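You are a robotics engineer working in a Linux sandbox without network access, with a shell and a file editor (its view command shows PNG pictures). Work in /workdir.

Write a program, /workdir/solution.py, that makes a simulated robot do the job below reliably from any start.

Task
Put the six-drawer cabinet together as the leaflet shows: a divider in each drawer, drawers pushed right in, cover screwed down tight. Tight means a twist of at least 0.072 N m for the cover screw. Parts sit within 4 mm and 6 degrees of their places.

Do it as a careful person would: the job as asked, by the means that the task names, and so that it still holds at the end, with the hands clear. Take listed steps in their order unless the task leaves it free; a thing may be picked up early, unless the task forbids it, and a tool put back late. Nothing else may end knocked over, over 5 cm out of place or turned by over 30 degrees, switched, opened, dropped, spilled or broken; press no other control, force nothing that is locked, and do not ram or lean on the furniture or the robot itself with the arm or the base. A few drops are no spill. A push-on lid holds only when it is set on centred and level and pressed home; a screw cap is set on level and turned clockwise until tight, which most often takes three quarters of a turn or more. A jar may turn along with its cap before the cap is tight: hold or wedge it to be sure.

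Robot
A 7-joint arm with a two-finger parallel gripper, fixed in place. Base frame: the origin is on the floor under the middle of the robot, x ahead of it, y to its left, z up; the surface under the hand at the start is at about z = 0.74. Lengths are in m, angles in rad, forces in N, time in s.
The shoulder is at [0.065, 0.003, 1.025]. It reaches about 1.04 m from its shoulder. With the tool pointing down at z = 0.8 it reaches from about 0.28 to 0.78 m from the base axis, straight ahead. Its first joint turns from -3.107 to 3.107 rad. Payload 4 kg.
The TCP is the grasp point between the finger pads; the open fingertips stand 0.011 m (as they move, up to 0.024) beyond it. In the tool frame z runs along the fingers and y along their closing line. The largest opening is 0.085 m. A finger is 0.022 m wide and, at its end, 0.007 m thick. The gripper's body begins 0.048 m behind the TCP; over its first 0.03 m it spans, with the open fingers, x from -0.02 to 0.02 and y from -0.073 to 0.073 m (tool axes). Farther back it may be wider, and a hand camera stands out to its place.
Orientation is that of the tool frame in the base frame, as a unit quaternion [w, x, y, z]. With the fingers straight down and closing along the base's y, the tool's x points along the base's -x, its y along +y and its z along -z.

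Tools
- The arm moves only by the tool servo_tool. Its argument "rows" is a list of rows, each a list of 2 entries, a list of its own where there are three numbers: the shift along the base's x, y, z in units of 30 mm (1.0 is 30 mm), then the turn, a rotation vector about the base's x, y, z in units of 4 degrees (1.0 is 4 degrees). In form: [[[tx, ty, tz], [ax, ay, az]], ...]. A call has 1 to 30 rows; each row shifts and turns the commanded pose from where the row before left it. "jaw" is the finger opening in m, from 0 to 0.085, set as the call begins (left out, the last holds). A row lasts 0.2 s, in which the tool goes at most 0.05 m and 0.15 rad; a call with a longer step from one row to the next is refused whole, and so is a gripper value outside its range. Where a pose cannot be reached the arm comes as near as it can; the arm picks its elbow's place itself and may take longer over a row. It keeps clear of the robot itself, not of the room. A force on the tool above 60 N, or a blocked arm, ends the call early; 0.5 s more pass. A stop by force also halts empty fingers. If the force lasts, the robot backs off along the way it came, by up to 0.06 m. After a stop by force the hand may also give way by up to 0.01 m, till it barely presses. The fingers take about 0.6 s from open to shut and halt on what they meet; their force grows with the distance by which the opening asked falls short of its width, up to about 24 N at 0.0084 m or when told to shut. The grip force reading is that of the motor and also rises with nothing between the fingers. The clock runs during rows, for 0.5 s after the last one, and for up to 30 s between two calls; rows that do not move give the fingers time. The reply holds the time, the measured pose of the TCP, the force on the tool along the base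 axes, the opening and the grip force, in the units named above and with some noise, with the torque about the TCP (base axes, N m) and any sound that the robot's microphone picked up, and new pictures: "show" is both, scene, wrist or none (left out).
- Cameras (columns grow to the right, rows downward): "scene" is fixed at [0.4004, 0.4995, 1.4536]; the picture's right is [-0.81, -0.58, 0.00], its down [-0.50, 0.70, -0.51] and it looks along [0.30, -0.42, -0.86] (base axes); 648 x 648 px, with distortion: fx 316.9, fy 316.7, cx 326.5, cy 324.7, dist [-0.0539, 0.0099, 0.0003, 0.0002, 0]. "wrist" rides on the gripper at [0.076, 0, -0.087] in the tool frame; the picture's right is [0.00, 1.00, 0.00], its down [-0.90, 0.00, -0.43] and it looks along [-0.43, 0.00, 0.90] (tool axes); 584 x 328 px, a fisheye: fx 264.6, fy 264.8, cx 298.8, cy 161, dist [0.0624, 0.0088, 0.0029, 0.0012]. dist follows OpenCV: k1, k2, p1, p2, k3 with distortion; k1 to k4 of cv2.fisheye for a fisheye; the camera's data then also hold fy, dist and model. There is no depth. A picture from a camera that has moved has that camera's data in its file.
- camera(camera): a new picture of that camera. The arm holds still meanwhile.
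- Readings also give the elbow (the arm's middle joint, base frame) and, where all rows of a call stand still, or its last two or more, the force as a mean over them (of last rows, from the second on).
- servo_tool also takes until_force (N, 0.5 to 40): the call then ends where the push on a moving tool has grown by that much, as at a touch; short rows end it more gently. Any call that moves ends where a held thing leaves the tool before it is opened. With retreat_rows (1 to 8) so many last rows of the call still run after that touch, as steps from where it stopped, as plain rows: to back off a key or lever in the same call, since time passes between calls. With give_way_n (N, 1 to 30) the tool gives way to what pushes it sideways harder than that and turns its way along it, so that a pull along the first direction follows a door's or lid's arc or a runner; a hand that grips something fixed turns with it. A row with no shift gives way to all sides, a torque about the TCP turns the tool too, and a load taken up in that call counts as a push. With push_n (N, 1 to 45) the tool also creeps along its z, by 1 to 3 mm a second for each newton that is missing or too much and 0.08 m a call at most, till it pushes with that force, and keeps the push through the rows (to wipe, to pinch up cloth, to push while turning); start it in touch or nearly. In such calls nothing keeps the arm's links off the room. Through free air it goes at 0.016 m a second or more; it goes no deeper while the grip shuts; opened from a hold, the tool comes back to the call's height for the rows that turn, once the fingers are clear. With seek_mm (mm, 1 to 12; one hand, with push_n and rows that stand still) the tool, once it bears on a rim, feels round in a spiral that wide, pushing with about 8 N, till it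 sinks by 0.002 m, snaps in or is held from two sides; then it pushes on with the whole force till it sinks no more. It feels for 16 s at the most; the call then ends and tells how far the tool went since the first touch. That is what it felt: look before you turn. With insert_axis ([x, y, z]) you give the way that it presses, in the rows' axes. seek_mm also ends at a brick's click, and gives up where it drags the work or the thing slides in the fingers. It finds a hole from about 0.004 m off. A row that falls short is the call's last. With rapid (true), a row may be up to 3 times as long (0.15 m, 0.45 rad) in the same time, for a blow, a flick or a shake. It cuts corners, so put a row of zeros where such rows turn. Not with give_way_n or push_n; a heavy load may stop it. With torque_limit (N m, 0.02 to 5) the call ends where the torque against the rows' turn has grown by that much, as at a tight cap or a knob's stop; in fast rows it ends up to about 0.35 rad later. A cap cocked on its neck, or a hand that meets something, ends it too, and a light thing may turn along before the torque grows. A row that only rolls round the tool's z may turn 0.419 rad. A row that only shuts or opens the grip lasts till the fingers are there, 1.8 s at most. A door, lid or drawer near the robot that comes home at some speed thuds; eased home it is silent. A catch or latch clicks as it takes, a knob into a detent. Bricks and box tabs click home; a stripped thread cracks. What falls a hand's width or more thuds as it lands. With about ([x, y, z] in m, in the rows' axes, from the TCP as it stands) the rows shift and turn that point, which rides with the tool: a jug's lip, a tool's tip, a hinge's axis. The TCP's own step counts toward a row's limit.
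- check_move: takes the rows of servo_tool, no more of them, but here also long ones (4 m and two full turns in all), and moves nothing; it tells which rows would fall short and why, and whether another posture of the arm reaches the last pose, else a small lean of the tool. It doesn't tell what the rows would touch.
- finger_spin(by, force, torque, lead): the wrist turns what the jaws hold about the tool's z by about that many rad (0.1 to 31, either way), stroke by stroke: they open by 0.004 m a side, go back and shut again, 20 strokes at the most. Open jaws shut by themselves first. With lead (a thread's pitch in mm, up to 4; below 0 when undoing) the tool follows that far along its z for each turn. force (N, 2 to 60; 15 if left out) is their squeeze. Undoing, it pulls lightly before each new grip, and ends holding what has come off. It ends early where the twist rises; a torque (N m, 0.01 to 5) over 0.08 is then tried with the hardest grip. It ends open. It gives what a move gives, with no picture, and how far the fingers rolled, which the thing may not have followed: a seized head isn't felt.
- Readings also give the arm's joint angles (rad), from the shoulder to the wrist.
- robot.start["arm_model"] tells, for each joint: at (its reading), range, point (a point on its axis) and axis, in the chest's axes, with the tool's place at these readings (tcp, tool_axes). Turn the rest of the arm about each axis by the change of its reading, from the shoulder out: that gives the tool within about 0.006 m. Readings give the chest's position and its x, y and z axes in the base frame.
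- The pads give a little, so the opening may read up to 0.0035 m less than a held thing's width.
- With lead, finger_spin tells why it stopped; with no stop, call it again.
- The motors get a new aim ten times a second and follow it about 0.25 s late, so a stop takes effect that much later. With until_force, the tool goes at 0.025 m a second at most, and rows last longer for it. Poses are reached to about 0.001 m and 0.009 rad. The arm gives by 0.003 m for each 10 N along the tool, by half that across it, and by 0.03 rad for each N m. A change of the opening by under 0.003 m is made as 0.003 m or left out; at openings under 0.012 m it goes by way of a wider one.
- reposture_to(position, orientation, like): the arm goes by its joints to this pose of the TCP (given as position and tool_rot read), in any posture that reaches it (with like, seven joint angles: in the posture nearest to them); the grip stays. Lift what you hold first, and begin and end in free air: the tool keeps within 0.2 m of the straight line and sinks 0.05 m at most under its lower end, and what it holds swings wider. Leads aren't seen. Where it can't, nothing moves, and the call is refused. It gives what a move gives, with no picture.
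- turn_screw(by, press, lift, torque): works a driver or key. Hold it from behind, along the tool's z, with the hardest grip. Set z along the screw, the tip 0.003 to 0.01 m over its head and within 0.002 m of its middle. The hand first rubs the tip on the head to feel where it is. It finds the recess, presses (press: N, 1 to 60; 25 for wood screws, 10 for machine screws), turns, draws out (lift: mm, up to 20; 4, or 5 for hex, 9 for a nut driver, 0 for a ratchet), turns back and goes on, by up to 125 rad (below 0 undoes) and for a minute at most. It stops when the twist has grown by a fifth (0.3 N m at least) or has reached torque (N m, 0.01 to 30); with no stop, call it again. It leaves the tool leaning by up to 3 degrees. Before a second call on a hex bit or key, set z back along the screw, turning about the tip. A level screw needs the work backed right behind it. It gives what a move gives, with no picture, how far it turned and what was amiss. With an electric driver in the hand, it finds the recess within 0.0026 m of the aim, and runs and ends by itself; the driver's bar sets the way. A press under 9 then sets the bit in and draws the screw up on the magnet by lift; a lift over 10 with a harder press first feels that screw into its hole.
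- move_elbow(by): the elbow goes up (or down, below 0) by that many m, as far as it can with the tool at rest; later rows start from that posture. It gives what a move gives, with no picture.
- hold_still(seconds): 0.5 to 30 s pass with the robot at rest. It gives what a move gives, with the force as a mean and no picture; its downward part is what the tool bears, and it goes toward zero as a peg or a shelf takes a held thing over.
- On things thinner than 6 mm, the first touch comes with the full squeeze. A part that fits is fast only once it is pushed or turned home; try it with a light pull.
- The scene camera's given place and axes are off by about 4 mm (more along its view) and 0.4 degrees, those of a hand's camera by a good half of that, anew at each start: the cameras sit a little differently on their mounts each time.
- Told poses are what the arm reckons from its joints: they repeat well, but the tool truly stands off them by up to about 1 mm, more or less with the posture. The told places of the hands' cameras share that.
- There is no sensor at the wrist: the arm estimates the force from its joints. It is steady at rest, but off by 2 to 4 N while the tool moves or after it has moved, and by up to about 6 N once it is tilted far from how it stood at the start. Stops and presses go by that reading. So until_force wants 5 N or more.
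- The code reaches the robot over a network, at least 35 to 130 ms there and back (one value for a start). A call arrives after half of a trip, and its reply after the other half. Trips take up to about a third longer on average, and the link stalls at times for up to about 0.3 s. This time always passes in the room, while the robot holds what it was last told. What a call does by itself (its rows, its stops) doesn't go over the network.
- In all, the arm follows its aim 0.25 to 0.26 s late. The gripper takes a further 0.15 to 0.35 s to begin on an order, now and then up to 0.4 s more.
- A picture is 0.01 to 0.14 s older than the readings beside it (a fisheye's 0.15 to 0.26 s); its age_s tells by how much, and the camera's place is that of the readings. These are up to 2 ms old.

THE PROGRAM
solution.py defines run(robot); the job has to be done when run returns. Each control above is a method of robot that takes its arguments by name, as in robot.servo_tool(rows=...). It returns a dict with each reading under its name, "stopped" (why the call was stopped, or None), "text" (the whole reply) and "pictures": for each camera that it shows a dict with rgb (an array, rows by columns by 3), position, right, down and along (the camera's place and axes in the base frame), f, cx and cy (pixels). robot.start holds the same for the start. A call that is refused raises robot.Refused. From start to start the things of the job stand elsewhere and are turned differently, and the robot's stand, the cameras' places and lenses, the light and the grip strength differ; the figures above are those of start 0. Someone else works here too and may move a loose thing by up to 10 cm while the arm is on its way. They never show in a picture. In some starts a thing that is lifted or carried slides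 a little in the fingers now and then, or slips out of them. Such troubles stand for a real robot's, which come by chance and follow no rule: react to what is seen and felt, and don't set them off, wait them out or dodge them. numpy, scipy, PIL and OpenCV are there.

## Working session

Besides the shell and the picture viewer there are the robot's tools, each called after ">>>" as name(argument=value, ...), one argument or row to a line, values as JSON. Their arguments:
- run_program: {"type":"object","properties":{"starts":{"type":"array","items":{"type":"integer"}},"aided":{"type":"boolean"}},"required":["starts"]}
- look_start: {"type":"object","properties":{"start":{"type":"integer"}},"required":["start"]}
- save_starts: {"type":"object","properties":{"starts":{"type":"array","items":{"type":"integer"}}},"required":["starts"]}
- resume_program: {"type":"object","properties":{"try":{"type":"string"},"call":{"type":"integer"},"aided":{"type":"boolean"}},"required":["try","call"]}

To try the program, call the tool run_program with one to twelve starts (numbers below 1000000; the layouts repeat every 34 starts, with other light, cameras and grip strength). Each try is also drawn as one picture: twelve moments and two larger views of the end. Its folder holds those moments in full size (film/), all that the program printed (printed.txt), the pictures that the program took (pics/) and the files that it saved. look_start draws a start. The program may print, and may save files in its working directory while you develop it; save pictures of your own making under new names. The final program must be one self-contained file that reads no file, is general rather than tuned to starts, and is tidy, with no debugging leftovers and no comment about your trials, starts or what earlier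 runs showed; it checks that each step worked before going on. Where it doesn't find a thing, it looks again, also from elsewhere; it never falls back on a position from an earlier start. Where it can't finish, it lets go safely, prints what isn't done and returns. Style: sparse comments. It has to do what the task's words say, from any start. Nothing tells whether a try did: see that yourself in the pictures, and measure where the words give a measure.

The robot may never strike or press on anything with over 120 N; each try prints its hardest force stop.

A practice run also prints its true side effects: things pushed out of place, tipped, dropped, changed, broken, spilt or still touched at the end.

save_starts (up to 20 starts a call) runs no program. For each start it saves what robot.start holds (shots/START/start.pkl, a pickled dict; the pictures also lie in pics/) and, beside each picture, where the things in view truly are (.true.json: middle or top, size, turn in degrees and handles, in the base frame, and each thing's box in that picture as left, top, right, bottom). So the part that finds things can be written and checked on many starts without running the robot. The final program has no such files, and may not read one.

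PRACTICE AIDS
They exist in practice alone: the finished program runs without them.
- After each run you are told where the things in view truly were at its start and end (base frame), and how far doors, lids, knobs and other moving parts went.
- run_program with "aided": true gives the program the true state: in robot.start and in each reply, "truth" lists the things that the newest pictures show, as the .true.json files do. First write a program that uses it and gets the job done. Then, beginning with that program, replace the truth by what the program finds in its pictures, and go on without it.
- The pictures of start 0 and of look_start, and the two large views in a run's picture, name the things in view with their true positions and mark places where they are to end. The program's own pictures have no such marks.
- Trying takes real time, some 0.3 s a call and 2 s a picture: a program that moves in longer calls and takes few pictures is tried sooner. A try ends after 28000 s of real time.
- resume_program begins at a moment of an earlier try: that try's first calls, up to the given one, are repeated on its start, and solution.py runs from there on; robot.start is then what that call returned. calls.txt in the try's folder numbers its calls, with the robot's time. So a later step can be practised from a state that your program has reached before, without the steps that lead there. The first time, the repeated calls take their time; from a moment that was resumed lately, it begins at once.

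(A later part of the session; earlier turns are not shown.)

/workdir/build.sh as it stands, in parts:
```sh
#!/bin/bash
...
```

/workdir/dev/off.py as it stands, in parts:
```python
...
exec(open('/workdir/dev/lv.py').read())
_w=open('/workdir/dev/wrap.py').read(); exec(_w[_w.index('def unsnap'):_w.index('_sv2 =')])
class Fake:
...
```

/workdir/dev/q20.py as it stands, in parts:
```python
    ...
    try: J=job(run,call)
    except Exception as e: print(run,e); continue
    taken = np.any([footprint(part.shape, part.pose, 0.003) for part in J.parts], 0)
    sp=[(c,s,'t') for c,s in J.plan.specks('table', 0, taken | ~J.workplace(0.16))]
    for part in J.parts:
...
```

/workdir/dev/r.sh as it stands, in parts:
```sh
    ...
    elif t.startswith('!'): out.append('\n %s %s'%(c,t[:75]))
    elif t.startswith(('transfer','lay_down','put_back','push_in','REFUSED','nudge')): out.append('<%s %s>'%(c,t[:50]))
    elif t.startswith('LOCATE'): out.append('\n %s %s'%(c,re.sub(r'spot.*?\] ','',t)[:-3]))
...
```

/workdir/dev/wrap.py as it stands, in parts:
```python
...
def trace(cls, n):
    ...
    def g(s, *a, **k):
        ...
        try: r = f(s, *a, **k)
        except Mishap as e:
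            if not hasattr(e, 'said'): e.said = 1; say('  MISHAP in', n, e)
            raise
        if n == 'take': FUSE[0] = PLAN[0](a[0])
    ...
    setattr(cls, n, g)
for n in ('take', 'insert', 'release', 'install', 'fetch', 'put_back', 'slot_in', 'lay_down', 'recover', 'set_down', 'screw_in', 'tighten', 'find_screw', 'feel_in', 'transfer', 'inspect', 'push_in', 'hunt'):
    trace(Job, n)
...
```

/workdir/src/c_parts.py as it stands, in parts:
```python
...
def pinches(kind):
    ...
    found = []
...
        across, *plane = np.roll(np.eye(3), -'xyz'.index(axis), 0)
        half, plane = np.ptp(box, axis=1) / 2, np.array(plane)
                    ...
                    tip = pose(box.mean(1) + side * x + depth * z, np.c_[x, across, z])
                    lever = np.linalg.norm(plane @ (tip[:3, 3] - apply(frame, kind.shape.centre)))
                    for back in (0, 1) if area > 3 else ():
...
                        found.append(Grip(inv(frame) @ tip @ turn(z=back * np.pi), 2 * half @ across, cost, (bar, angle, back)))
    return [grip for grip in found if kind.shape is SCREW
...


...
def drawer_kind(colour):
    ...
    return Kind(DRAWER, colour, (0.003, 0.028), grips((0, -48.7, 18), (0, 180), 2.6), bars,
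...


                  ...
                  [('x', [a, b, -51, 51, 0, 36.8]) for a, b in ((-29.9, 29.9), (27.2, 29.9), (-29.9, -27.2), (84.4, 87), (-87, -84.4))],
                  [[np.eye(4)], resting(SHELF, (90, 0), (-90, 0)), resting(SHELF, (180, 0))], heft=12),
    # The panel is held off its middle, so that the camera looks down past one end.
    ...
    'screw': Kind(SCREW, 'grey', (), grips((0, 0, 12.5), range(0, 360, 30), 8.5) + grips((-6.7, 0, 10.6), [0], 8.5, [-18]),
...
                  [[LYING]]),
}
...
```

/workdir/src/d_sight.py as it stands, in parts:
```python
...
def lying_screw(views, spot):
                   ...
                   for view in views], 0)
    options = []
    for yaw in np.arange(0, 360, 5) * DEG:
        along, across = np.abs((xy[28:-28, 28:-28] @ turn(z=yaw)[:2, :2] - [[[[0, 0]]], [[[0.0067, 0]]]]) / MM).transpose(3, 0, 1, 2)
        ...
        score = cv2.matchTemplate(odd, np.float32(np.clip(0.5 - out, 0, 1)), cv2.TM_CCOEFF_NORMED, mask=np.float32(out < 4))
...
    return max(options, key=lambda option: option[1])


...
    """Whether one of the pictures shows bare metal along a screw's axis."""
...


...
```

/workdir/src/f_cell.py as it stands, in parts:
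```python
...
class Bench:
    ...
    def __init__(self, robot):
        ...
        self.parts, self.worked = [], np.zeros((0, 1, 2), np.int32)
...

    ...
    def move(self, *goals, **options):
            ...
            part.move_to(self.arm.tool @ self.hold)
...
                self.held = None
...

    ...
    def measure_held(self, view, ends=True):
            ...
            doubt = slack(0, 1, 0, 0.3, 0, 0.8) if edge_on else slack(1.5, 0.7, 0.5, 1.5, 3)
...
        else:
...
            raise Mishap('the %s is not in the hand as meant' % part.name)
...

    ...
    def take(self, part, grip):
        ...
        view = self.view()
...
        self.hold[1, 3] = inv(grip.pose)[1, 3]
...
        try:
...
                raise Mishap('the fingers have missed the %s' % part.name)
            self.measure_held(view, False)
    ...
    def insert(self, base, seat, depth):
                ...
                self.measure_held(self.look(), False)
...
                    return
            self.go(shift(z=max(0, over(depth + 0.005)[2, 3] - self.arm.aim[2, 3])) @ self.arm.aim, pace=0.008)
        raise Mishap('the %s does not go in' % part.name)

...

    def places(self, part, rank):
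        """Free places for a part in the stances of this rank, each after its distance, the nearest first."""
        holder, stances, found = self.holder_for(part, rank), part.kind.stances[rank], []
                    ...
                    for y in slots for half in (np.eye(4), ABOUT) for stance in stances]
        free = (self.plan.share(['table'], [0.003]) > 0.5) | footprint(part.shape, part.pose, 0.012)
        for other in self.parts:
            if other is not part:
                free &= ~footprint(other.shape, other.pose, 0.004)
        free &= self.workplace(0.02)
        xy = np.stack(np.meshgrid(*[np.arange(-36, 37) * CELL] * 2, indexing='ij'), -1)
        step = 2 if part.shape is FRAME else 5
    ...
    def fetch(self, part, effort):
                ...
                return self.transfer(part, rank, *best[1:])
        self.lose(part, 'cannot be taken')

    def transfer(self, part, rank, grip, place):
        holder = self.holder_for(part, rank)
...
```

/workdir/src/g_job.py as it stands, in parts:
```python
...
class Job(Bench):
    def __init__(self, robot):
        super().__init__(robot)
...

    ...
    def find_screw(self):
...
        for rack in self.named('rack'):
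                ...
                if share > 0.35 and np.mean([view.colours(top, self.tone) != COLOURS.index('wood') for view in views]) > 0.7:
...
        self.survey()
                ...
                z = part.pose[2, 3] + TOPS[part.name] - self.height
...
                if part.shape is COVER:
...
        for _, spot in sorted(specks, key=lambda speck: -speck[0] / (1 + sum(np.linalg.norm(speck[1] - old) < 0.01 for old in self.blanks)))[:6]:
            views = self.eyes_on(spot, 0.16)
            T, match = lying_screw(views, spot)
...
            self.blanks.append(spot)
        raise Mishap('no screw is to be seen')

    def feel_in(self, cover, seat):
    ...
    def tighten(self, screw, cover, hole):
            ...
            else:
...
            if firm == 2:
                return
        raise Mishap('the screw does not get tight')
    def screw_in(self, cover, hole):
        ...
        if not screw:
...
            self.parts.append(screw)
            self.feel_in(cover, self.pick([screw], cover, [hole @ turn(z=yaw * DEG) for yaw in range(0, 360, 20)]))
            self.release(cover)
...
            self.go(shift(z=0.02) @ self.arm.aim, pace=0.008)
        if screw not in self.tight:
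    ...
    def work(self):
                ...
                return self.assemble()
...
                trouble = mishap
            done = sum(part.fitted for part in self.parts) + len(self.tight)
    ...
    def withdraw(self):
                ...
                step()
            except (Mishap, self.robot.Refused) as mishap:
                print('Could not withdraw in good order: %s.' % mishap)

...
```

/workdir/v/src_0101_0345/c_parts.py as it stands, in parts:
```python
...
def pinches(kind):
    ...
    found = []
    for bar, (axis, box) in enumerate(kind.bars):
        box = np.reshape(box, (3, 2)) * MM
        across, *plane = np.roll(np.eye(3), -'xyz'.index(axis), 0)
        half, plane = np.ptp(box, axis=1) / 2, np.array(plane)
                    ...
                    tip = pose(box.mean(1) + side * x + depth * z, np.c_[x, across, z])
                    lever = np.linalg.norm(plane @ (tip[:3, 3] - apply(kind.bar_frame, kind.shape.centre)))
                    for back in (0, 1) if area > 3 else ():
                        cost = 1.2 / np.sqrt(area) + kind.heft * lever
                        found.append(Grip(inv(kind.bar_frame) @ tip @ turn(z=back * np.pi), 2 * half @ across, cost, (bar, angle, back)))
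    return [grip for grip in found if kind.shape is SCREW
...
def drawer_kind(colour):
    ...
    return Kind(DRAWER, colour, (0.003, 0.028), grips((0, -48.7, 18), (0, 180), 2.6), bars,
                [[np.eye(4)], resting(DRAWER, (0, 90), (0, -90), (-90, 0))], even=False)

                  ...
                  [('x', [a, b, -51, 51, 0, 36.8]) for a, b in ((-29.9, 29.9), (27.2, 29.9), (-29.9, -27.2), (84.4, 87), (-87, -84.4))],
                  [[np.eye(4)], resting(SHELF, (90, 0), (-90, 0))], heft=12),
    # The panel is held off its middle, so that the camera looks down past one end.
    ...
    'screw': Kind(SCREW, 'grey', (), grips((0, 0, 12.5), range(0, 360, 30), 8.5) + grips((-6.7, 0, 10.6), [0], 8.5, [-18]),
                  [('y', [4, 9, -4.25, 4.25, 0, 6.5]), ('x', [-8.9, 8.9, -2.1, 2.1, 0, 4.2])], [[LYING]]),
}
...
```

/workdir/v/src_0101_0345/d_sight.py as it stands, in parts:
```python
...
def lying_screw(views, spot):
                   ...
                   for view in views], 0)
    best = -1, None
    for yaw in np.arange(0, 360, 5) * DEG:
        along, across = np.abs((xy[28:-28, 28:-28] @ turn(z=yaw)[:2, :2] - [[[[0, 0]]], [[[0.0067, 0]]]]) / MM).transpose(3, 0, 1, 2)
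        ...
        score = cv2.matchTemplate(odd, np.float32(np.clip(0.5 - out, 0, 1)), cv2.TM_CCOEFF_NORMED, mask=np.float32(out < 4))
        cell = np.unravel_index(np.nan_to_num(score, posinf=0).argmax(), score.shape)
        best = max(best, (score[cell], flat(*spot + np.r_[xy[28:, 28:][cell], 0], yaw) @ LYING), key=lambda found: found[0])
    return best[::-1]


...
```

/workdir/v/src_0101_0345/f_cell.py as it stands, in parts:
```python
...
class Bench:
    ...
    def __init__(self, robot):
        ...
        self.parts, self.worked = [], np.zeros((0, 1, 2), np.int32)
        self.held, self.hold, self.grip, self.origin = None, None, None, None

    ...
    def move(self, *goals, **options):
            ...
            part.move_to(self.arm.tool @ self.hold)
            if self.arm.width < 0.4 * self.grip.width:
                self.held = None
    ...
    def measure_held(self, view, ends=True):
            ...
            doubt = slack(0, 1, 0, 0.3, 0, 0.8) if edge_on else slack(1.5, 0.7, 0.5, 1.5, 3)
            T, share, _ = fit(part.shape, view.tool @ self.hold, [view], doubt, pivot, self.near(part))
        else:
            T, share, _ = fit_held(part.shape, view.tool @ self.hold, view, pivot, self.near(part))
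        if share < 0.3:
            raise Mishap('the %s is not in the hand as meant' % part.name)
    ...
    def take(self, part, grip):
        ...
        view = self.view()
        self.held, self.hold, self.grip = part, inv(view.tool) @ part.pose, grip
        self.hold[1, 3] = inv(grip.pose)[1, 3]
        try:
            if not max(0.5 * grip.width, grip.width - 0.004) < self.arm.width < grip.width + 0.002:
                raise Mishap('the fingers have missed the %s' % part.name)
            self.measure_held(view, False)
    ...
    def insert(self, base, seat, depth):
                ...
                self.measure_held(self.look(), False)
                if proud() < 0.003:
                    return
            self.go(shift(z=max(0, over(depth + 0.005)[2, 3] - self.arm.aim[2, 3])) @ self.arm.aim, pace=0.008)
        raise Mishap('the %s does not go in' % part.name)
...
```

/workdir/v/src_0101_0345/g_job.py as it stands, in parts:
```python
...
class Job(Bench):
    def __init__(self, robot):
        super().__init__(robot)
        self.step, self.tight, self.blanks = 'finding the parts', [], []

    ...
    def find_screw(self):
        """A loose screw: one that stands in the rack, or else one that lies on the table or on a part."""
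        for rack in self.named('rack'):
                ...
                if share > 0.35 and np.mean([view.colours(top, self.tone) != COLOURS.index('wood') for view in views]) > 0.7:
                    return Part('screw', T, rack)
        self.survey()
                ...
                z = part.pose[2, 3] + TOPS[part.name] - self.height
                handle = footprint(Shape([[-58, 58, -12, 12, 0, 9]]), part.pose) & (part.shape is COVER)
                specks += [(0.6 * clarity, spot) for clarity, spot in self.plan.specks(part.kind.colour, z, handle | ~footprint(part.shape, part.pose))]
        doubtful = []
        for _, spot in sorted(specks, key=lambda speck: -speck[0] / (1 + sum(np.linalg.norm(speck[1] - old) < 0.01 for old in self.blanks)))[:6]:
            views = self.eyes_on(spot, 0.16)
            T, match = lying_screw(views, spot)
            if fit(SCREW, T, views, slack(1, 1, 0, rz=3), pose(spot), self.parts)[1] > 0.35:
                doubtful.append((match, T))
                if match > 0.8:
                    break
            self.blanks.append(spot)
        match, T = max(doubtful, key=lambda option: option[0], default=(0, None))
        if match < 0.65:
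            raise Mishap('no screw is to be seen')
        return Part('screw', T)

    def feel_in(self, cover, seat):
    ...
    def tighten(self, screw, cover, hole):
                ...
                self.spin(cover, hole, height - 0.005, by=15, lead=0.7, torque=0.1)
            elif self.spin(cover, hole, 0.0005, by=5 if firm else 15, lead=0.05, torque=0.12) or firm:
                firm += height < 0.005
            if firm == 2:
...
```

```bash
cd /workdir && cp -r src v/src_0101_0345 && python - <<'E'
def sub(p,*pairs):
    s=open(p).read()
    for a,b in zip(pairs[::2],pairs[1::2]):
        assert s.count(a)==1,(p,a,s.count(a)); s=s.replace(a,b)
    open(p,'w').write(s)
sub('src/c_parts.py',
"""    for bar, (axis, box) in enumerate(kind.bars):
        box = np.reshape(box, (3, 2)) * MM
""","""    for bar, (axis, box, *skew) in enumerate(kind.bars):
        box, frame = np.reshape(box, (3, 2)) * MM, turn(z=sum(skew) * DEG) @ kind.bar_frame
""",
"apply(kind.bar_frame, kind.shape.centre)","apply(frame, kind.shape.centre)",
"cost = 1.2 / np.sqrt(area) + kind.heft * lever","cost = 1.2 / np.sqrt(area) + kind.heft * lever + abs(sum(skew)) / 150",
"Grip(inv(kind.bar_frame) @ tip","Grip(inv(frame) @ tip",
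"""[('y', [4, 9, -4.25, 4.25, 0, 6.5]), ('x', [-8.9, 8.9, -2.1, 2.1, 0, 4.2])], [[LYING]]),""",
"""[('y', [4, 9, -4.25, 4.25, 0, 6.5])] + [('y', [-4, 4, -8.5, 8.5, 0, 4.2], skew) for skew in (-35, 35, -60, 60)],
                  [[LYING]]),""",
"[[np.eye(4)], resting(DRAWER, (0, 90), (0, -90), (-90, 0))], even=False)",
"[[np.eye(4)], resting(DRAWER, (0, 90), (0, -90), (-90, 0)), resting(DRAWER, (180, 0))], even=False)",
"[[np.eye(4)], resting(SHELF, (90, 0), (-90, 0))], heft=12)","[[np.eye(4)], resting(SHELF, (90, 0), (-90, 0)), resting(SHELF, (180, 0))], heft=12)",
)
sub('src/d_sight.py',
"""    best = -1, None
    for yaw""","""    options = []
    for yaw""",
"""        cell = np.unravel_index(np.nan_to_num(score, posinf=0).argmax(), score.shape)
        best = max(best, (score[cell], flat(*spot + np.r_[xy[28:, 28:][cell], 0], yaw) @ LYING), key=lambda found: found[0])
    return best[::-1]
""","""        score = np.nan_to_num(score, posinf=0)
        cell = np.unravel_index(score.argmax(), score.shape)
        options.append((flat(*spot + np.r_[xy[28:, 28:][cell], 0], yaw) @ LYING, score[cell]))
    return max(options, key=lambda option: option[1])


def steely(T, views, table):
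    \"\"\"Whether one of the pictures shows bare metal along a screw's axis.\"\"\"
    axis = apply(T, np.linspace(0.002, 0.016, 8)[:, None] * UP)
    return any(view.likeness('grey', table)[view.cells(view.project(axis))].mean() > 0.2 for view in views)
""")
sub('src/f_cell.py',
"            if self.arm.width < 0.4 * self.grip.width:","            if self.arm.width < 0.4 * self.span:",
"self.held, self.hold, self.grip, self.origin = None, None, None, None","self.held, self.hold, self.grip, self.span, self.origin = None, None, None, None, None",
"""            T, share, _ = fit(part.shape, view.tool @ self.hold, [view], doubt, pivot, self.near(part))
        else:
            T, share, _ = fit_held(part.shape, view.tool @ self.hold, view, pivot, self.near(part))
        if share < 0.3:""","""            T, share, count = fit(part.shape, view.tool @ self.hold, [view], doubt, pivot, self.near(part))
        else:
            T, share, count = fit_held(part.shape, view.tool @ self.hold, view, pivot, self.near(part))
        if share < 0.3 and count > 12:""",
"""        self.held, self.hold, self.grip = part, inv(view.tool) @ part.pose, grip
        self.hold[1, 3] = inv(grip.pose)[1, 3]
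        try:
            if not max(0.5 * grip.width, grip.width - 0.004) < self.arm.width < grip.width + 0.002:
""","""        self.held, self.hold, self.grip, self.span = part, inv(view.tool) @ part.pose, grip, self.arm.width
        self.hold[1, 3] = inv(grip.pose)[1, 3]
        # A screw that is merely to be moved may swing round as the fingers shut.
        least = 0.003 if part.shape is SCREW and grip.sort else max(0.5 * grip.width, grip.width - 0.004)
        try:
            if not least < self.span < grip.width + 0.002:
""",
"                if proud() < 0.003:\n                    return\n            self.go","                if proud() < (0.006 if part.kind.holder else 0.003):\n                    return\n            self.go",
)
sub('src/g_job.py',
"self.step, self.tight, self.blanks = 'finding the parts', [], []","self.step, self.tight, self.blanks, self.screw = 'finding the parts', [], [], Part('screw')",
'''"""A loose screw: one that stands in the rack, or else one that lies on the table or on a part."""''',
'''"""The pose of a loose screw and its holder: one that stands in the rack, or else one that lies somewhere."""''',
"return Part('screw', T, rack)","return T, rack",
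"""        doubtful = []
""","",
"""            if fit(SCREW, T, views, slack(1, 1, 0, rz=3), pose(spot), self.parts)[1] > 0.35:
                doubtful.append((match, T))
                if match > 0.8:
                    break
            self.blanks.append(spot)
        match, T = max(doubtful, key=lambda option: option[0], default=(0, None))
        if match < 0.65:
            raise Mishap('no screw is to be seen')
        return Part('screw', T)
""","""            if match > 0.7 and steely(T, views, self.tone) and fit(SCREW, T, views, slack(1, 1, 0, rz=3), pose(spot), self.parts)[1] > 0.35:
                return T, None
            self.blanks.append(spot)
        raise Mishap('no screw is to be seen')
""",
"""                handle = footprint(Shape([[-58, 58, -12, 12, 0, 9]]), part.pose) & (part.shape is COVER)
                specks += [(0.6 * clarity, spot) for clarity, spot in self.plan.specks(part.kind.colour, z, handle | ~footprint(part.shape, part.pose))]
""","""                plain = footprint(part.shape, part.pose)
                if part.shape is COVER:
                    plain = footprint(Shape([[-86, 86, -54, 54, 0, 9]]), part.pose) & ~footprint(Shape([[-58, 58, -12, 12, 0, 9]]), part.pose)
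                specks += [(0.6 * clarity, spot) for clarity, spot in self.plan.specks(part.kind.colour, z, ~plain)]
""",
"""            screw = self.find_screw()
            self.parts.append(screw)
""","""            screw, (place, holder) = self.screw, self.find_screw()
            screw.pose, screw.fallen = place, False
            screw.rest_on(holder)
            self.parts.append(screw)
""",
"""            screw.pose = cover.pose @ hole @ shift(z=-0.009)
""","""            screw.pose, self.screw = cover.pose @ hole @ shift(z=-0.009), Part('screw')
""",
"""            elif self.spin(cover, hole, 0.0005, by=5 if firm else 15, lead=0.05, torque=0.12) or firm:
                firm += height < 0.005
""","""            else:
                stuck = self.spin(cover, hole, 0.0005, by=15 if height > 0.0037 else 7, lead=0.05, torque=0.2, force=60)
                firm += height < (0.005 if stuck else 0.0037)
""",
"except (Mishap, self.robot.Refused) as mishap:\n                trouble","except Exception as mishap:\n                trouble",
)
E
grep -n "self.plan\b\|self.survey()" src/g_job.py | head -20
```

```text
23:            self.survey()
43:                self.survey()
121:        self.survey()
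123:        specks = self.plan.specks('table', 0, taken | ~self.workplace(0.16))
130:                specks += [(0.6 * clarity, spot) for clarity, spot in self.plan.specks(part.kind.colour, z, ~plain)]
```

```bash
cd /workdir && cat > dev/ed.py <<'E'
def sub(p,*pairs):
    p='/workdir/src/'+p; s=open(p).read()
    for a,b in zip(pairs[::2],pairs[1::2]):
        assert s.count(a)==1,(p,a,s.count(a)); s=s.replace(a,b)
    open(p,'w').write(s)
E
python - <<'E'
exec(open('/workdir/dev/ed.py').read())
sub('f_cell.py',
"""    def places(self, part, rank):
""",'''    def free(self, part):
        """The cells of the workplace that nothing but this part takes up."""
        free = (self.plan.share(['table'], [0.003]) > 0.5) | footprint(part.shape, part.pose, 0.012)
        for other in self.parts:
            if other is not part:
                free &= ~footprint(other.shape, other.pose, 0.004)
        return free & self.workplace(0.02) & self.plan.top

    def places(self, part, rank):
''',
"""        free = (self.plan.share(['table'], [0.003]) > 0.5) | footprint(part.shape, part.pose, 0.012)
        for other in self.parts:
            if other is not part:
                free &= ~footprint(other.shape, other.pose, 0.004)
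        free &= self.workplace(0.02)
        xy =""","""        free = self.free(part)
        xy =""",
"""        self.lose(part, 'cannot be taken')

""",'''        if not part.base:
            self.drag(part)
        self.lose(part, 'cannot be taken')

    def drag(self, part):
        """Puts the shut fingers on a part that no grip suits and draws it toward open table."""
        def hindrance(step):
            points = np.concatenate([apply(part.pose, part.shape.skin[::3]) + t * step for t in (0.3, 0.6, 1)])
            hits = sum(inside(other.shape.boxes, apply(inv(other.pose), points), -MM) for other in self.near(part))
            hits = np.mean(hits + (self.clutter.query(points, distance_upper_bound=0.008)[0] < 1))
            end = part.centre + step
            return 20 * hits - 10 * room[cells_under(end[None])][0] + 10 * max(0.08, abs(self.arm.kin.polar(end)[0] - 0.5))

        room = cv2.distanceTransform(np.uint8(self.free(part)), cv2.DIST_L2, 5) * CELL
        steps = [0.06 * np.array([np.cos(angle), np.sin(angle), 0]) for angle in np.arange(16) * np.pi / 8]
        steps = sorted(((hindrance(step) + 0.3 * part.tries.count(i), i, step) for i, step in enumerate(steps)), key=lambda way: way[0])
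        bearing, options = self.arm.kin.polar(part.centre)[1], []
        for at in apply(part.pose, np.r_[[part.shape.centre], part.shape.boxes.mean(2)]):
            column = np.r_[at[:2], self.height] + np.arange(0, 0.2, MM)[:, None] * UP
            top = column[inside(part.shape.boxes, apply(inv(part.pose), column), 0.004)][-1] - 0.004 * UP
            for (cost, i, step), swing, lean in itertools.product(steps[:3], range(-90, 91, 45), (0, 20, 40)):
                T = flat(*top, bearing) @ turn(y=-lean * DEG) @ turn(z=np.pi + swing * DEG) @ DOWN @ shift(z=-fingertip(0))
                clash = max(self.clash(shift(*offset) @ T, 0, part) for offset in (0.03 * UP, 0.002 * UP, 0.002 * UP + step))
                if clash < 3 and self.strain(T) < 1:
                    options.append((cost + clash + self.strain(T) + lean / 80 + 20 * np.linalg.norm((at - part.centre)[:2]), i, step, T))
        if options:
            _, i, step, T = min(options, key=lambda option: option[0])
            part.tries.append(i)
            self.go(*self.route(shift(z=0.03) @ T), jaw=0)
            self.move(shift(z=-0.004) @ T, pace=0.003, until_force=6)
            self.move(shift(*step) @ self.arm.aim, pace=0.003, push_n=8, insert_axis=[0, 0, -1])
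            self.go(shift(z=0.04) @ self.arm.tool, pace=0.01)
            part.move_to(shift(*step) @ part.pose)

''')
E
sed -i "s/'push_in', 'hunt')/'push_in', 'hunt', 'drag')/" dev/wrap.py; sed -i "s/'REFUSED','nudge'/'REFUSED','drag'/" dev/r.sh
python - <<'E'
s=open('/workdir/dev/wrap.py').read()
s=s.replace("""        except Mishap as e:
            if not hasattr(e, 'said'): e.said = 1; say('  MISHAP in', n, e)
""","""        except Exception as e:
            if not hasattr(e, 'said'): e.said = 1; say('  MISHAP in', n, e) if isinstance(e, Mishap) else say('END?', ' '.join(traceback.format_exc().split())[-400:])
""")
open('/workdir/dev/wrap.py','w').write(s)
E
cat dev/m9.py; cat dev/m10.py
```

```text
def MAIN(robot):
    rng = np.random.default_rng(int(abs(robot.start['pictures']['wrist']['f'] * 1000)))
    seen = set()
    def plan(part):
        if part in seen or part.name == 'frame': return None
        seen.add(part)
        return int(rng.integers(0, 45)) if rng.random() < {'divider': .7, 'blue drawer': .5, 'yellow drawer': .5}.get(part.name, .8) else None
    PLAN[0] = plan
    J = Job(robot); J.survey()
    d = Part('divider', J.named('rack')[0].pose @ shift(0, -0.1, 0))
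    for _, P in J.places(d, 1):
        at = np.r_[P[:2, 3], J.height]; yaw = np.pi + J.arm.kin.polar(at)[1] + 60 * DEG
        G = [pose(at) @ turn(z=yaw) @ turn(y=l * DEG) @ DOWN for l in (0, 30, 45, 0)]
        G = [shift(z=J.height - apply(T, hand(0.045)[1])[:, 2].min()) @ T for T in G]
        if max(J.strain(T) + J.clash(shift(z=.002) @ T, 0.045) for T in G) < 0.6: break
    for T in G:
        J.go(*J.route(shift(z=0.008) @ T), jaw=0.045); J.move(shift(z=-0.008) @ T, pace=0.001, until_force=5)
        say('CORNER', round((apply(J.arm.tool, hand(J.arm.width)[1])[:, 2].min() - J.height) * 1e3, 2), J.arm.force.round(1))
    J.recover_ = J.recover
    J.recover = lambda t: t and J.recover_(t)
    say('RESULT', J.work(), J.step); J.withdraw()
def MAIN(robot):
    J = Job(robot); JOB[0] = J; J.survey()
    for name, hn in (('back panel', 'stand'), ('divider', 'rack')):
        loose = J.named(name)[:1]; H = J.named(hn)[0]
        ways = [(g.cost, g, None) for g in loose[0].kind.grips]
        c, g, _ = J.choose(loose[0], loose[0].pose, ways); J.take(loose[0], g)
        part = J.held; seat = J.origin[1]; depth = TOPS[hn] - 0.005
        for y, yaw in ((0, 0), (0.3, 0), (-0.3, 0), (0.7, 0), (-0.7, 0), (1.5, 0), (-1.2, 0.7), (0.5, -1.0)):
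            over = lambda r: J.tool_for(H.pose @ shift(0, y * MM, r) @ seat @ turn(z=yaw * DEG))
            v = J.look(over(depth + 0.02)); J.measure(H, v, slack(4, 4, 0.5, rz=2)); J.measure_held(v, False)
            v = J.look(over(depth + 0.005)); J.measure(H, v, slack(2, 2, 0.5, rz=1)); say('end', round(plate_end(part, part.pose, v, J.tone) * 1e3, 1))
            J.go(over(depth + 0.0025)); J.arm.settle(over(depth + 0.0025), apply(J.hold, part.shape.corners[::2]), 0.4 * MM)
            J.move(shift(z=-0.0085) @ J.arm.aim, pace=0.002, until_force=6)
            r = lambda: six(inv(H.pose @ seat) @ J.arm.tool @ J.hold)
            say('TRY', name, y, yaw, r())
            if J.arm.stopped:
                t = NOW[0]; rep = robot.servo_tool(rows=[[[0, 0, 0], [0, 0, 0]]] * 3, push_n=8, seek_mm=3); J.arm.note(rep)
                say('SEEK', r(), round(NOW[0] - t), rep['text'][-200:].replace('\n', '|'))
            J.go(shift(z=0.02) @ J.arm.aim, pace=0.008)
        J.put_back()
```

```bash
cd /workdir && cat > dev/m12.py <<'E'
def MAIN(robot):
    rng = np.random.default_rng(int(abs(robot.start['pictures']['wrist']['f'] * 1000)))
    seen = set()
    def plan(part):
        if part in seen or part.name == 'frame': return None
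        seen.add(part)
        return int(rng.integers(0, 40)) if rng.random() < {'divider': .12, 'blue drawer': .1, 'yellow drawer': .1, 'screw': .3}.get(part.name, .6) else None
    PLAN[0] = plan
    J = Job(robot); tidy = J.tidy; dragged = []
    def t(part):
        if part.fallen and part.kind.holder and not dragged and part.pose[2, 3] < J.height + 0.01:
            dragged.append(1); c = part.centre; J.drag(part); say('RESULT drag', c.round(3), part.centre.round(3)); J.lose(part, 'test')
        return tidy(part)
    J.tidy = t
    say('RESULT', J.work(), J.step); J.withdraw()
E
V=0 ./build.sh dev dev/m12.py; python - <<'E'
exec(open('/workdir/dev/off.py').read())
J=job('029_start7',100); p=[q for q in J.kit if q.fallen][0]; J.parts.append(p) if p not in J.parts else 0
J.go=lambda *a,**k: print('go',len(a),a[-1][:3,3],k); J.move=J.go
t=time.time(); print(p.centre); J.drag(p); print(p.centre,time.time()-t)
print([len(pinches(KINDS[k])) for k in KINDS])
E
```

```text
2116 solution.py
[0.726 0.234 0.755]
go 46 [0.718 0.232 0.823] {'jaw': 0}
go 1 [0.718 0.232 0.789] {'pace': 0.003, 'until_force': 6}
go 1 [0.419 0.255 1.052] {'pace': 0.003, 'push_n': 8, 'insert_axis': [0, 0, -1]}
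go 1 [0.479 0.255 1.092] {'pace': 0.01}
[0.666 0.234 0.755] 2.6824753284454346
[504, 1296, 3016, 3016, 0, 0, 2902, 2220, 3640, 4640]
```

>>> run_program(
  starts=[11,12,13,14],
  aided=true,
)

```text
start 11: the program ran to its end; ended at 710 s after 221 calls; force stops 0; side effects: none; picture: runs/034_start11/film.png
truly, at the start (base frame, m): cabinet frame middle [0.621, -0.031, 0.786], turned -10.0 degrees; cabinet back panel middle [0.547, -0.213, 0.78], turned -86.0 degrees; cabinet shelf middle [0.672, -0.234, 0.758], turned -72.0 degrees; blue plastic drawer middle [0.452, 0.275, 0.756], turned -88.0 degrees; white divider middle [0.385, 0.151, 0.758], turned -82.0 degrees; blue plastic drawer middle [0.435, 0.466, 0.756], turned -87.0 degrees; white divider middle [0.419, 0.156, 0.758], turned -82.0 degrees; blue plastic drawer middle [0.614, 0.355, 0.756], turned -86.0 degrees; white divider middle [0.453, 0.16, 0.758], turned -82.0 degrees; yellow plastic drawer middle [0.425, 0.385, 0.756], turned -99.0 degrees; white divider middle [0.487, 0.164, 0.758], turned -82.0 degrees; yellow plastic drawer middle [0.712, 0.259, 0.756], turned -103.0 degrees; white divider middle [0.52, 0.169, 0.758], turned -82.0 degrees; yellow plastic drawer middle [0.673, 0.5, 0.756], turned -170.0 degrees; white divider middle [0.554, 0.173, 0.758], turned -82.0 degrees; cabinet cover middle [0.419, -0.193, 0.762], turned 101.0 degrees
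truly, at the end (base frame, m): cabinet frame middle [0.621, -0.031, 0.786], turned -10.0 degrees; cabinet back panel middle [0.678, 0.142, 0.775], turned -87.0 degrees; cabinet shelf middle [0.672, -0.234, 0.758], turned -72.0 degrees; blue plastic drawer middle [0.452, 0.275, 0.756], turned -88.0 degrees; white divider middle [0.385, 0.151, 0.758], turned -82.0 degrees; blue plastic drawer middle [0.435, 0.466, 0.756], turned -87.0 degrees; white divider middle [0.419, 0.156, 0.758], turned -82.0 degrees; blue plastic drawer middle [0.614, 0.355, 0.756], turned -86.0 degrees; white divider middle [0.453, 0.16, 0.758], turned -82.0 degrees; yellow plastic drawer middle [0.425, 0.385, 0.756], turned -99.0 degrees; white divider middle [0.487, 0.164, 0.758], turned -82.0 degrees; yellow plastic drawer middle [0.712, 0.259, 0.756], turned -103.0 degrees; white divider middle [0.52, 0.169, 0.758], turned -82.0 degrees; yellow plastic drawer middle [0.673, 0.5, 0.756], turned -170.0 degrees; white divider middle [0.554, 0.173, 0.758], turned -82.0 degrees; cabinet cover middle [0.419, -0.193, 0.762], turned 101.0 degrees

start 12: the program ran to its end; ended at 670 s after 198 calls; force stops 0; side effects: none; picture: runs/034_start12/film.png
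truly, at the start (base frame, m): cabinet frame middle [0.515, 0.011, 0.786], turned 126.0 degrees; cabinet back panel middle [0.554, -0.224, 0.78], turned -92.0 degrees; cabinet shelf middle [0.686, -0.222, 0.758], turned -5.0 degrees; blue plastic drawer middle [0.442, 0.275, 0.756], turned -91.0 degrees; white divider middle [0.393, 0.191, 0.758], turned -93.0 degrees; blue plastic drawer middle [0.458, 0.46, 0.756], turned -110.0 degrees; white divider middle [0.427, 0.189, 0.758], turned -93.0 degrees; blue plastic drawer middle [0.635, 0.354, 0.756], turned -90.0 degrees; white divider middle [0.461, 0.188, 0.758], turned -93.0 degrees; yellow plastic drawer middle [0.464, 0.366, 0.756], turned -84.0 degrees; white divider middle [0.495, 0.186, 0.758], turned -93.0 degrees; yellow plastic drawer middle [0.623, 0.281, 0.756], turned -91.0 degrees; white divider middle [0.529, 0.185, 0.758], turned -93.0 degrees; yellow plastic drawer middle [0.691, 0.45, 0.756], turned -74.0 degrees; white divider middle [0.563, 0.183, 0.758], turned -93.0 degrees; cabinet cover middle [0.442, -0.239, 0.762], turned -88.0 degrees
truly, at the end (base frame, m): cabinet frame middle [0.515, 0.011, 0.786], turned 126.0 degrees; cabinet back panel middle [0.473, -0.018, 0.791], turned -54.0 degrees; cabinet shelf middle [0.686, -0.222, 0.758], turned -5.0 degrees; blue plastic drawer middle [0.442, 0.275, 0.756], turned -91.0 degrees; white divider middle [0.393, 0.191, 0.758], turned -93.0 degrees; blue plastic drawer middle [0.458, 0.46, 0.756], turned -110.0 degrees; white divider middle [0.427, 0.189, 0.758], turned -93.0 degrees; blue plastic drawer middle [0.635, 0.354, 0.756], turned -90.0 degrees; white divider middle [0.461, 0.188, 0.758], turned -93.0 degrees; yellow plastic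 drawer middle [0.464, 0.366, 0.756], turned -84.0 degrees; white divider middle [0.495, 0.186, 0.758], turned -93.0 degrees; yellow plastic drawer middle [0.623, 0.281, 0.756], turned -91.0 degrees; white divider middle [0.529, 0.185, 0.758], turned -93.0 degrees; yellow plastic drawer middle [0.691, 0.45, 0.756], turned -74.0 degrees; white divider middle [0.563, 0.183, 0.758], turned -93.0 degrees; cabinet cover middle [0.442, -0.239, 0.762], turned -88.0 degrees

start 13: the program ran to its end; ended at 656 s after 183 calls; force stops 0; side effects: none; picture: runs/034_start13/film.png
truly, at the start (base frame, m): cabinet frame middle [0.453, 0.07, 0.786], turned -168.0 degrees; cabinet back panel middle [0.49, -0.155, 0.78], turned -95.0 degrees; cabinet shelf middle [0.617, -0.124, 0.758], turned 108.0 degrees; blue plastic drawer middle [0.435, 0.313, 0.756], turned -80.0 degrees; white divider middle [0.395, 0.217, 0.758], turned -96.0 degrees; blue plastic drawer middle [0.467, 0.575, 0.756], turned -63.0 degrees; white divider middle [0.429, 0.214, 0.758], turned -96.0 degrees; blue plastic drawer middle [0.598, 0.395, 0.756], turned -89.0 degrees; white divider middle [0.462, 0.21, 0.758], turned -96.0 degrees; yellow plastic drawer middle [0.431, 0.459, 0.756], turned -83.0 degrees; white divider middle [0.496, 0.207, 0.758], turned -96.0 degrees; yellow plastic drawer middle [0.587, 0.313, 0.756], turned -86.0 degrees; white divider middle [0.53, 0.203, 0.758], turned -96.0 degrees; yellow plastic drawer middle [0.644, 0.505, 0.756], turned -125.0 degrees; white divider middle [0.564, 0.2, 0.758], turned -96.0 degrees; cabinet cover middle [0.382, -0.195, 0.762], turned -87.0 degrees
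truly, at the end (base frame, m): cabinet frame middle [0.453, 0.07, 0.786], turned -168.0 degrees; cabinet back panel middle [0.467, 0.032, 0.804], turned 33.0 degrees; cabinet shelf middle [0.617, -0.124, 0.758], turned 108.0 degrees; blue plastic drawer middle [0.435, 0.313, 0.756], turned -80.0 degrees; white divider middle [0.395, 0.217, 0.758], turned -96.0 degrees; blue plastic drawer middle [0.467, 0.575, 0.756], turned -63.0 degrees; white divider middle [0.429, 0.214, 0.758], turned -96.0 degrees; blue plastic drawer middle [0.598, 0.395, 0.756], turned -89.0 degrees; white divider middle [0.462, 0.21, 0.758], turned -96.0 degrees; yellow plastic drawer middle [0.431, 0.459, 0.756], turned -83.0 degrees; white divider middle [0.496, 0.207, 0.758], turned -96.0 degrees; yellow plastic drawer middle [0.587, 0.313, 0.756], turned -86.0 degrees; white divider middle [0.53, 0.203, 0.758], turned -96.0 degrees; yellow plastic drawer middle [0.644, 0.505, 0.756], turned -125.0 degrees; white divider middle [0.564, 0.2, 0.758], turned -96.0 degrees; cabinet cover middle [0.382, -0.195, 0.762], turned -87.0 degrees

start 14: the program did not end by itself; ended at 580 s after 169 calls; force stops 0; side effects: none; picture: runs/034_start14/film.png
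truly, at the start (base frame, m): cabinet frame middle [0.554, -0.102, 0.786], turned -29.0 degrees; cabinet back panel middle [0.603, -0.355, 0.78], turned -104.0 degrees; cabinet shelf middle [0.756, -0.329, 0.758], turned -169.0 degrees; blue plastic drawer middle [0.503, 0.174, 0.756], turned -90.0 degrees; white divider middle [0.487, 0.093, 0.758], turned -99.0 degrees; blue plastic drawer middle [0.499, 0.361, 0.756], turned -157.0 degrees; white divider middle [0.521, 0.088, 0.758], turned -99.0 degrees; blue plastic drawer middle [0.703, 0.253, 0.756], turned 70.0 degrees; white divider middle [0.554, 0.082, 0.758], turned -99.0 degrees; yellow plastic drawer middle [0.521, 0.254, 0.756], turned -90.0 degrees; white divider middle [0.588, 0.077, 0.758], turned -99.0 degrees; yellow plastic drawer middle [0.668, 0.168, 0.756], turned -90.0 degrees; white divider middle [0.621, 0.071, 0.758], turned -99.0 degrees; yellow plastic drawer middle [0.705, 0.391, 0.756], turned 124.0 degrees; white divider middle [0.655, 0.066, 0.758], turned -99.0 degrees; cabinet cover middle [0.48, -0.33, 0.762], turned -95.0 degrees
truly, at the end (base frame, m): cabinet frame middle [0.554, -0.102, 0.786], turned -29.0 degrees; cabinet back panel middle [0.589, -0.064, 0.828], turned -28.0 degrees; cabinet shelf middle [0.756, -0.329, 0.758], turned -169.0 degrees; blue plastic drawer middle [0.503, 0.174, 0.756], turned -90.0 degrees; white divider middle [0.487, 0.093, 0.758], turned -99.0 degrees; blue plastic drawer middle [0.499, 0.361, 0.756], turned -157.0 degrees; white divider middle [0.521, 0.088, 0.758], turned -99.0 degrees; blue plastic drawer middle [0.703, 0.253, 0.756], turned 70.0 degrees; white divider middle [0.554, 0.082, 0.758], turned -99.0 degrees; yellow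 plastic drawer middle [0.521, 0.254, 0.756], turned -90.0 degrees; white divider middle [0.588, 0.077, 0.758], turned -99.0 degrees; yellow plastic drawer middle [0.668, 0.168, 0.756], turned -90.0 degrees; white divider middle [0.621, 0.071, 0.758], turned -99.0 degrees; yellow plastic drawer middle [0.705, 0.391, 0.756], turned 124.0 degrees; white divider middle [0.655, 0.066, 0.758], turned -99.0 degrees; cabinet cover middle [0.48, -0.33, 0.762], turned -95.0 degrees
```

```bash
cd /workdir; dev/r.sh '034*' | cut -c1-300 | awk '{k=substr($0,index($0,$2)); if(seen[k]++<2) print}' | head -90; cat runs/034_start14/printed.txt | tail -5 | cut -c1-300
```

```text
== 034_start11
[bac] 
 31 ! servo_tool z164 INJECTED at z 164 
 32 !! insert the arm was stopped: INJECTED at z 164 <32 put_back> T35:111 T37:111 
 38 ! servo_tool z96 stopped in row 3: it sank and bears again, or is held from T41:110 T49:95 
 50 ! servo_tool z93  the tool went since the first touch: [-0.0006, -0.0032, - T60:93 
 61 ! servo_tool z90  the tool went since the first touch: [-0.0002, -0.0017, - 
 61 !! slot_in the back panel does not go into its holder <61 lay_down> T63:85 
   81   239 END?  t = time.process_time(); r = _loc(part, views, far, spot, height, table, parts) ~~~~^^^^^^^^^^^^^^^^^^^^^^^^^^^^^^^^^^^^^^^^^^^^^^ File "solution.py", line 2002, in g try: return f(*a, **k) ~^^^^^^^^^ File "solution.py", line 952, in locate best = max(best, (merit, T), key=lambda o
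   98   296 END?  t = time.process_time(); r = _loc(part, views, far, spot, height, table, parts) ~~~~^^^^^^^^^^^^^^^^^^^^^^^^^^^^^^^^^^^^^^^^^^^^^^ File "solution.py", line 2002, in g try: return f(*a, **k) ~^^^^^^^^^ File "solution.py", line 952, in locate best = max(best, (merit, T), key=lambda o
  116   355 END?  t = time.process_time(); r = _loc(part, views, far, spot, height, table, parts) ~~~~^^^^^^^^^^^^^^^^^^^^^^^^^^^^^^^^^^^^^^^^^^^^^^ File "solution.py", line 2002, in g try: return f(*a, **k) ~^^^^^^^^^ File "solution.py", line 952, in locate best = max(best, (merit, T), key=lambda o
  133   412 END?  t = time.process_time(); r = _loc(part, views, far, spot, height, table, parts) ~~~~^^^^^^^^^^^^^^^^^^^^^^^^^^^^^^^^^^^^^^^^^^^^^^ File "solution.py", line 2002, in g try: return f(*a, **k) ~^^^^^^^^^ File "solution.py", line 952, in locate best = max(best, (merit, T), key=lambda o
  151   471 END?  t = time.process_time(); r = _loc(part, views, far, spot, height, table, parts) ~~~~^^^^^^^^^^^^^^^^^^^^^^^^^^^^^^^^^^^^^^^^^^^^^^ File "solution.py", line 2002, in g try: return f(*a, **k) ~^^^^^^^^^ File "solution.py", line 952, in locate best = max(best, (merit, T), key=lambda o
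  168   527 END?  t = time.process_time(); r = _loc(part, views, far, spot, height, table, parts) ~~~~^^^^^^^^^^^^^^^^^^^^^^^^^^^^^^^^^^^^^^^^^^^^^^ File "solution.py", line 2002, in g try: return f(*a, **k) ~^^^^^^^^^ File "solution.py", line 952, in locate best = max(best, (merit, T), key=lambda o
  185   583 END?  t = time.process_time(); r = _loc(part, views, far, spot, height, table, parts) ~~~~^^^^^^^^^^^^^^^^^^^^^^^^^^^^^^^^^^^^^^^^^^^^^^ File "solution.py", line 2002, in g try: return f(*a, **k) ~^^^^^^^^^ File "solution.py", line 952, in locate best = max(best, (merit, T), key=lambda o
  203   643 END?  t = time.process_time(); r = _loc(part, views, far, spot, height, table, parts) ~~~~^^^^^^^^^^^^^^^^^^^^^^^^^^^^^^^^^^^^^^^^^^^^^^ File "solution.py", line 2002, in g try: return f(*a, **k) ~^^^^^^^^^ File "solution.py", line 952, in locate best = max(best, (merit, T), key=lambda o
  220   700 END?  t = time.process_time(); r = _loc(part, views, far, spot, height, table, parts) ~~~~^^^^^^^^^^^^^^^^^^^^^^^^^^^^^^^^^^^^^^^^^^^^^^ File "solution.py", line 2002, in g try: return f(*a, **k) ~^^^^^^^^^ File "solution.py", line 952, in locate best = max(best, (merit, T), key=lambda o
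  220   700 RESULT cannot access local variable 'best' where it is not associated with a value fitting a back panel into the frame 
  221   710 cpu 78
== 034_start12
[bac] 
 33 ! servo_tool z162 INJECTED at z 162 
 38 !! insert the back panel has slipped out 
   54   171 END?  t = time.process_time(); r = _loc(part, views, far, spot, height, table, parts) ~~~~^^^^^^^^^^^^^^^^^^^^^^^^^^^^^^^^^^^^^^^^^^^^^^ File "solution.py", line 2002, in g try: return f(*a, **k) ~^^^^^^^^^ File "solution.py", line 952, in locate best = max(best, (merit, T), key=lambda o
   69   224 END?  t = time.process_time(); r = _loc(part, views, far, spot, height, table, parts) ~~~~^^^^^^^^^^^^^^^^^^^^^^^^^^^^^^^^^^^^^^^^^^^^^^ File "solution.py", line 2002, in g try: return f(*a, **k) ~^^^^^^^^^ File "solution.py", line 952, in locate best = max(best, (merit, T), key=lambda o
   85   279 END?  t = time.process_time(); r = _loc(part, views, far, spot, height, table, parts) ~~~~^^^^^^^^^^^^^^^^^^^^^^^^^^^^^^^^^^^^^^^^^^^^^^ File "solution.py", line 2002, in g try: return f(*a, **k) ~^^^^^^^^^ File "solution.py", line 952, in locate best = max(best, (merit, T), key=lambda o
  102   335 END?  t = time.process_time(); r = _loc(part, views, far, spot, height, table, parts) ~~~~^^^^^^^^^^^^^^^^^^^^^^^^^^^^^^^^^^^^^^^^^^^^^^ File "solution.py", line 2002, in g try: return f(*a, **k) ~^^^^^^^^^ File "solution.py", line 952, in locate best = max(best, (merit, T), key=lambda o
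  117   388 END?  t = time.process_time(); r = _loc(part, views, far, spot, height, table, parts) ~~~~^^^^^^^^^^^^^^^^^^^^^^^^^^^^^^^^^^^^^^^^^^^^^^ File "solution.py", line 2002, in g try: return f(*a, **k) ~^^^^^^^^^ File "solution.py", line 952, in locate best = max(best, (merit, T), key=lambda o
  133   442 END?  t = time.process_time(); r = _loc(part, views, far, spot, height, table, parts) ~~~~^^^^^^^^^^^^^^^^^^^^^^^^^^^^^^^^^^^^^^^^^^^^^^ File "solution.py", line 2002, in g try: return f(*a, **k) ~^^^^^^^^^ File "solution.py", line 952, in locate best = max(best, (merit, T), key=lambda o
  149   496 END?  t = time.process_time(); r = _loc(part, views, far, spot, height, table, parts) ~~~~^^^^^^^^^^^^^^^^^^^^^^^^^^^^^^^^^^^^^^^^^^^^^^ File "solution.py", line 2002, in g try: return f(*a, **k) ~^^^^^^^^^ File "solution.py", line 952, in locate best = max(best, (merit, T), key=lambda o
  164   549 END?  t = time.process_time(); r = _loc(part, views, far, spot, height, table, parts) ~~~~^^^^^^^^^^^^^^^^^^^^^^^^^^^^^^^^^^^^^^^^^^^^^^ File "solution.py", line 2002, in g try: return f(*a, **k) ~^^^^^^^^^ File "solution.py", line 952, in locate best = max(best, (merit, T), key=lambda o
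  180   606 END?  t = time.process_time(); r = _loc(part, views, far, spot, height, table, parts) ~~~~^^^^^^^^^^^^^^^^^^^^^^^^^^^^^^^^^^^^^^^^^^^^^^ File "solution.py", line 2002, in g try: return f(*a, **k) ~^^^^^^^^^ File "solution.py", line 952, in locate best = max(best, (merit, T), key=lambda o
  197   662 END?  t = time.process_time(); r = _loc(part, views, far, spot, height, table, parts) ~~~~^^^^^^^^^^^^^^^^^^^^^^^^^^^^^^^^^^^^^^^^^^^^^^ File "solution.py", line 2002, in g try: return f(*a, **k) ~^^^^^^^^^ File "solution.py", line 952, in locate best = max(best, (merit, T), key=lambda o
  197   662 RESULT cannot access local variable 'best' where it is not associated with a value fitting a back panel into the frame 
  198   670 cpu 89
== 034_start13
 30 ! servo_tool z194 INJECTED at z 194 
 30 !! insert the back panel has slipped out 
   46   163 END?  t = time.process_time(); r = _loc(part, views, far, spot, height, table, parts) ~~~~^^^^^^^^^^^^^^^^^^^^^^^^^^^^^^^^^^^^^^^^^^^^^^ File "solution.py", line 2002, in g try: return f(*a, **k) ~^^^^^^^^^ File "solution.py", line 952, in locate best = max(best, (merit, T), key=lambda o
   61   216 END?  t = time.process_time(); r = _loc(part, views, far, spot, height, table, parts) ~~~~^^^^^^^^^^^^^^^^^^^^^^^^^^^^^^^^^^^^^^^^^^^^^^ File "solution.py", line 2002, in g try: return f(*a, **k) ~^^^^^^^^^ File "solution.py", line 952, in locate best = max(best, (merit, T), key=lambda o
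   76   271 END?  t = time.process_time(); r = _loc(part, views, far, spot, height, table, parts) ~~~~^^^^^^^^^^^^^^^^^^^^^^^^^^^^^^^^^^^^^^^^^^^^^^ File "solution.py", line 2002, in g try: return f(*a, **k) ~^^^^^^^^^ File "solution.py", line 952, in locate best = max(best, (merit, T), key=lambda o
   91   324 END?  t = time.process_time(); r = _loc(part, views, far, spot, height, table, parts) ~~~~^^^^^^^^^^^^^^^^^^^^^^^^^^^^^^^^^^^^^^^^^^^^^^ File "solution.py", line 2002, in g try: return f(*a, **k) ~^^^^^^^^^ File "solution.py", line 952, in locate best = max(best, (merit, T), key=lambda o
  106   378 END?  t = time.process_time(); r = _loc(part, views, far, spot, height, table, parts) ~~~~^^^^^^^^^^^^^^^^^^^^^^^^^^^^^^^^^^^^^^^^^^^^^^ File "solution.py", line 2002, in g try: return f(*a, **k) ~^^^^^^^^^ File "solution.py", line 952, in locate best = max(best, (merit, T), key=lambda o
  121   432 END?  t = time.process_time(); r = _loc(part, views, far, spot, height, table, parts) ~~~~^^^^^^^^^^^^^^^^^^^^^^^^^^^^^^^^^^^^^^^^^^^^^^ File "solution.py", line 2002, in g try: return f(*a, **k) ~^^^^^^^^^ File "solution.py", line 952, in locate best = max(best, (merit, T), key=lambda o
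  137   487 END?  t = time.process_time(); r = _loc(part, views, far, spot, height, table, parts) ~~~~^^^^^^^^^^^^^^^^^^^^^^^^^^^^^^^^^^^^^^^^^^^^^^ File "solution.py", line 2002, in g try: return f(*a, **k) ~^^^^^^^^^ File "solution.py", line 952, in locate best = max(best, (merit, T), key=lambda o
  152   541 END?  t = time.process_time(); r = _loc(part, views, far, spot, height, table, parts) ~~~~^^^^^^^^^^^^^^^^^^^^^^^^^^^^^^^^^^^^^^^^^^^^^^ File "solution.py", line 2002, in g try: return f(*a, **k) ~^^^^^^^^^ File "solution.py", line 952, in locate best = max(best, (merit, T), key=lambda o
  167   594 END?  t = time.process_time(); r = _loc(part, views, far, spot, height, table, parts) ~~~~^^^^^^^^^^^^^^^^^^^^^^^^^^^^^^^^^^^^^^^^^^^^^^ File "solution.py", line 2002, in g try: return f(*a, **k) ~^^^^^^^^^ File "solution.py", line 952, in locate best = max(best, (merit, T), key=lambda o
  182   647 END?  t = time.process_time(); r = _loc(part, views, far, spot, height, table, parts) ~~~~^^^^^^^^^^^^^^^^^^^^^^^^^^^^^^^^^^^^^^^^^^^^^^ File "solution.py", line 2002, in g try: return f(*a, **k) ~^^^^^^^^^ File "solution.py", line 952, in locate best = max(best, (merit, T), key=lambda o
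  182   647 RESULT cannot access local variable 'best' where it is not associated with a value fitting a back panel into the frame 
  183   656 cpu 95
== 034_start14Traceback (most recent call last):
  File "<stdin>", line 2, in <module>
FileNotFoundError: [Errno 2] No such file or directory: '/workdir/runs/034_start14/log.txt'
```

```bash
cd /workdir && ls -la runs/034_start14 | head -12; tail -3 runs/034_start14/calls.txt; cat runs/034_start14/printed.txt | head; free -m; tail -12 src/d_sight.py; dmesg 2>/dev/null | tail -3; cat /sys/fs/cgroup/memory.max /sys/fs/cgroup/memory.events 2>/dev/null; df -h /workdir | tail -1
```

```text
total 1248
drwxr-xr-x  4 agent agent    4096 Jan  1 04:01 .
drwxr-xr-x 55 agent agent    4096 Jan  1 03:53 ..
-rw-r--r--  1 agent agent    3754 Jan  1  1970 calls.txt
drwxr-xr-x  2 agent agent    4096 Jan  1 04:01 film
-rw-r--r--  1 agent agent 1129820 Jan  1  1970 film.png
drwxr-xr-x  2 agent agent   12288 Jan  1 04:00 pics
-rw-r--r--  1 agent agent       0 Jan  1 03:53 printed.txt
-rw-r--r--  1 agent agent  117931 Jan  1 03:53 solution.py
167 570.5 s servo_tool
168 576.7 s servo_tool
169 580.1 s servo_tool
               total        used        free      shared  buff/cache   available
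Mem:            3984         349        3599          13         262        3635
Swap:              0           0           0
        field[field > -1] -= inside(other.shape.boxes, apply(inv(other.pose), points[field > -1]), -cell / 2)
    search = Search(shape, (field - (points[:, 2] < height)).reshape(grid.shape[:3]), origin, cell, views, parts)
    middle, options = pose(search.middle), []
    for guess in search.poses()[:3]:
        guesses = [guess @ middle @ turn(*np.pi * axis) @ inv(middle) for axis in np.r_[np.zeros((1, 3)), np.eye(3)]]
        for T in [max(guesses, key=lambda T: T[2, 2])] if part.kind.holder else guesses:
            for doubt in (slack(2, 2, 2, 0.5, 0.5, 0.5), slack(1, 1, 1, 2, 2, 2)):
                T, share, count = fit(shape, T, views, doubt, T @ middle, parts)
            sunk = max(0, height - 0.003 - apply(T, shape.boxes.transpose(0, 2, 1))[..., 2].min())
            merit = share * count / (count + 15) + min(0, search.filled(T) - 0.1) - 30 * sunk + 0.02 * T[2, 2]
            best = max(best, (merit, T), key=lambda option: option[0])
    return best[::-1]
/dev/vda        252G  3.7G   78G   5% /
```

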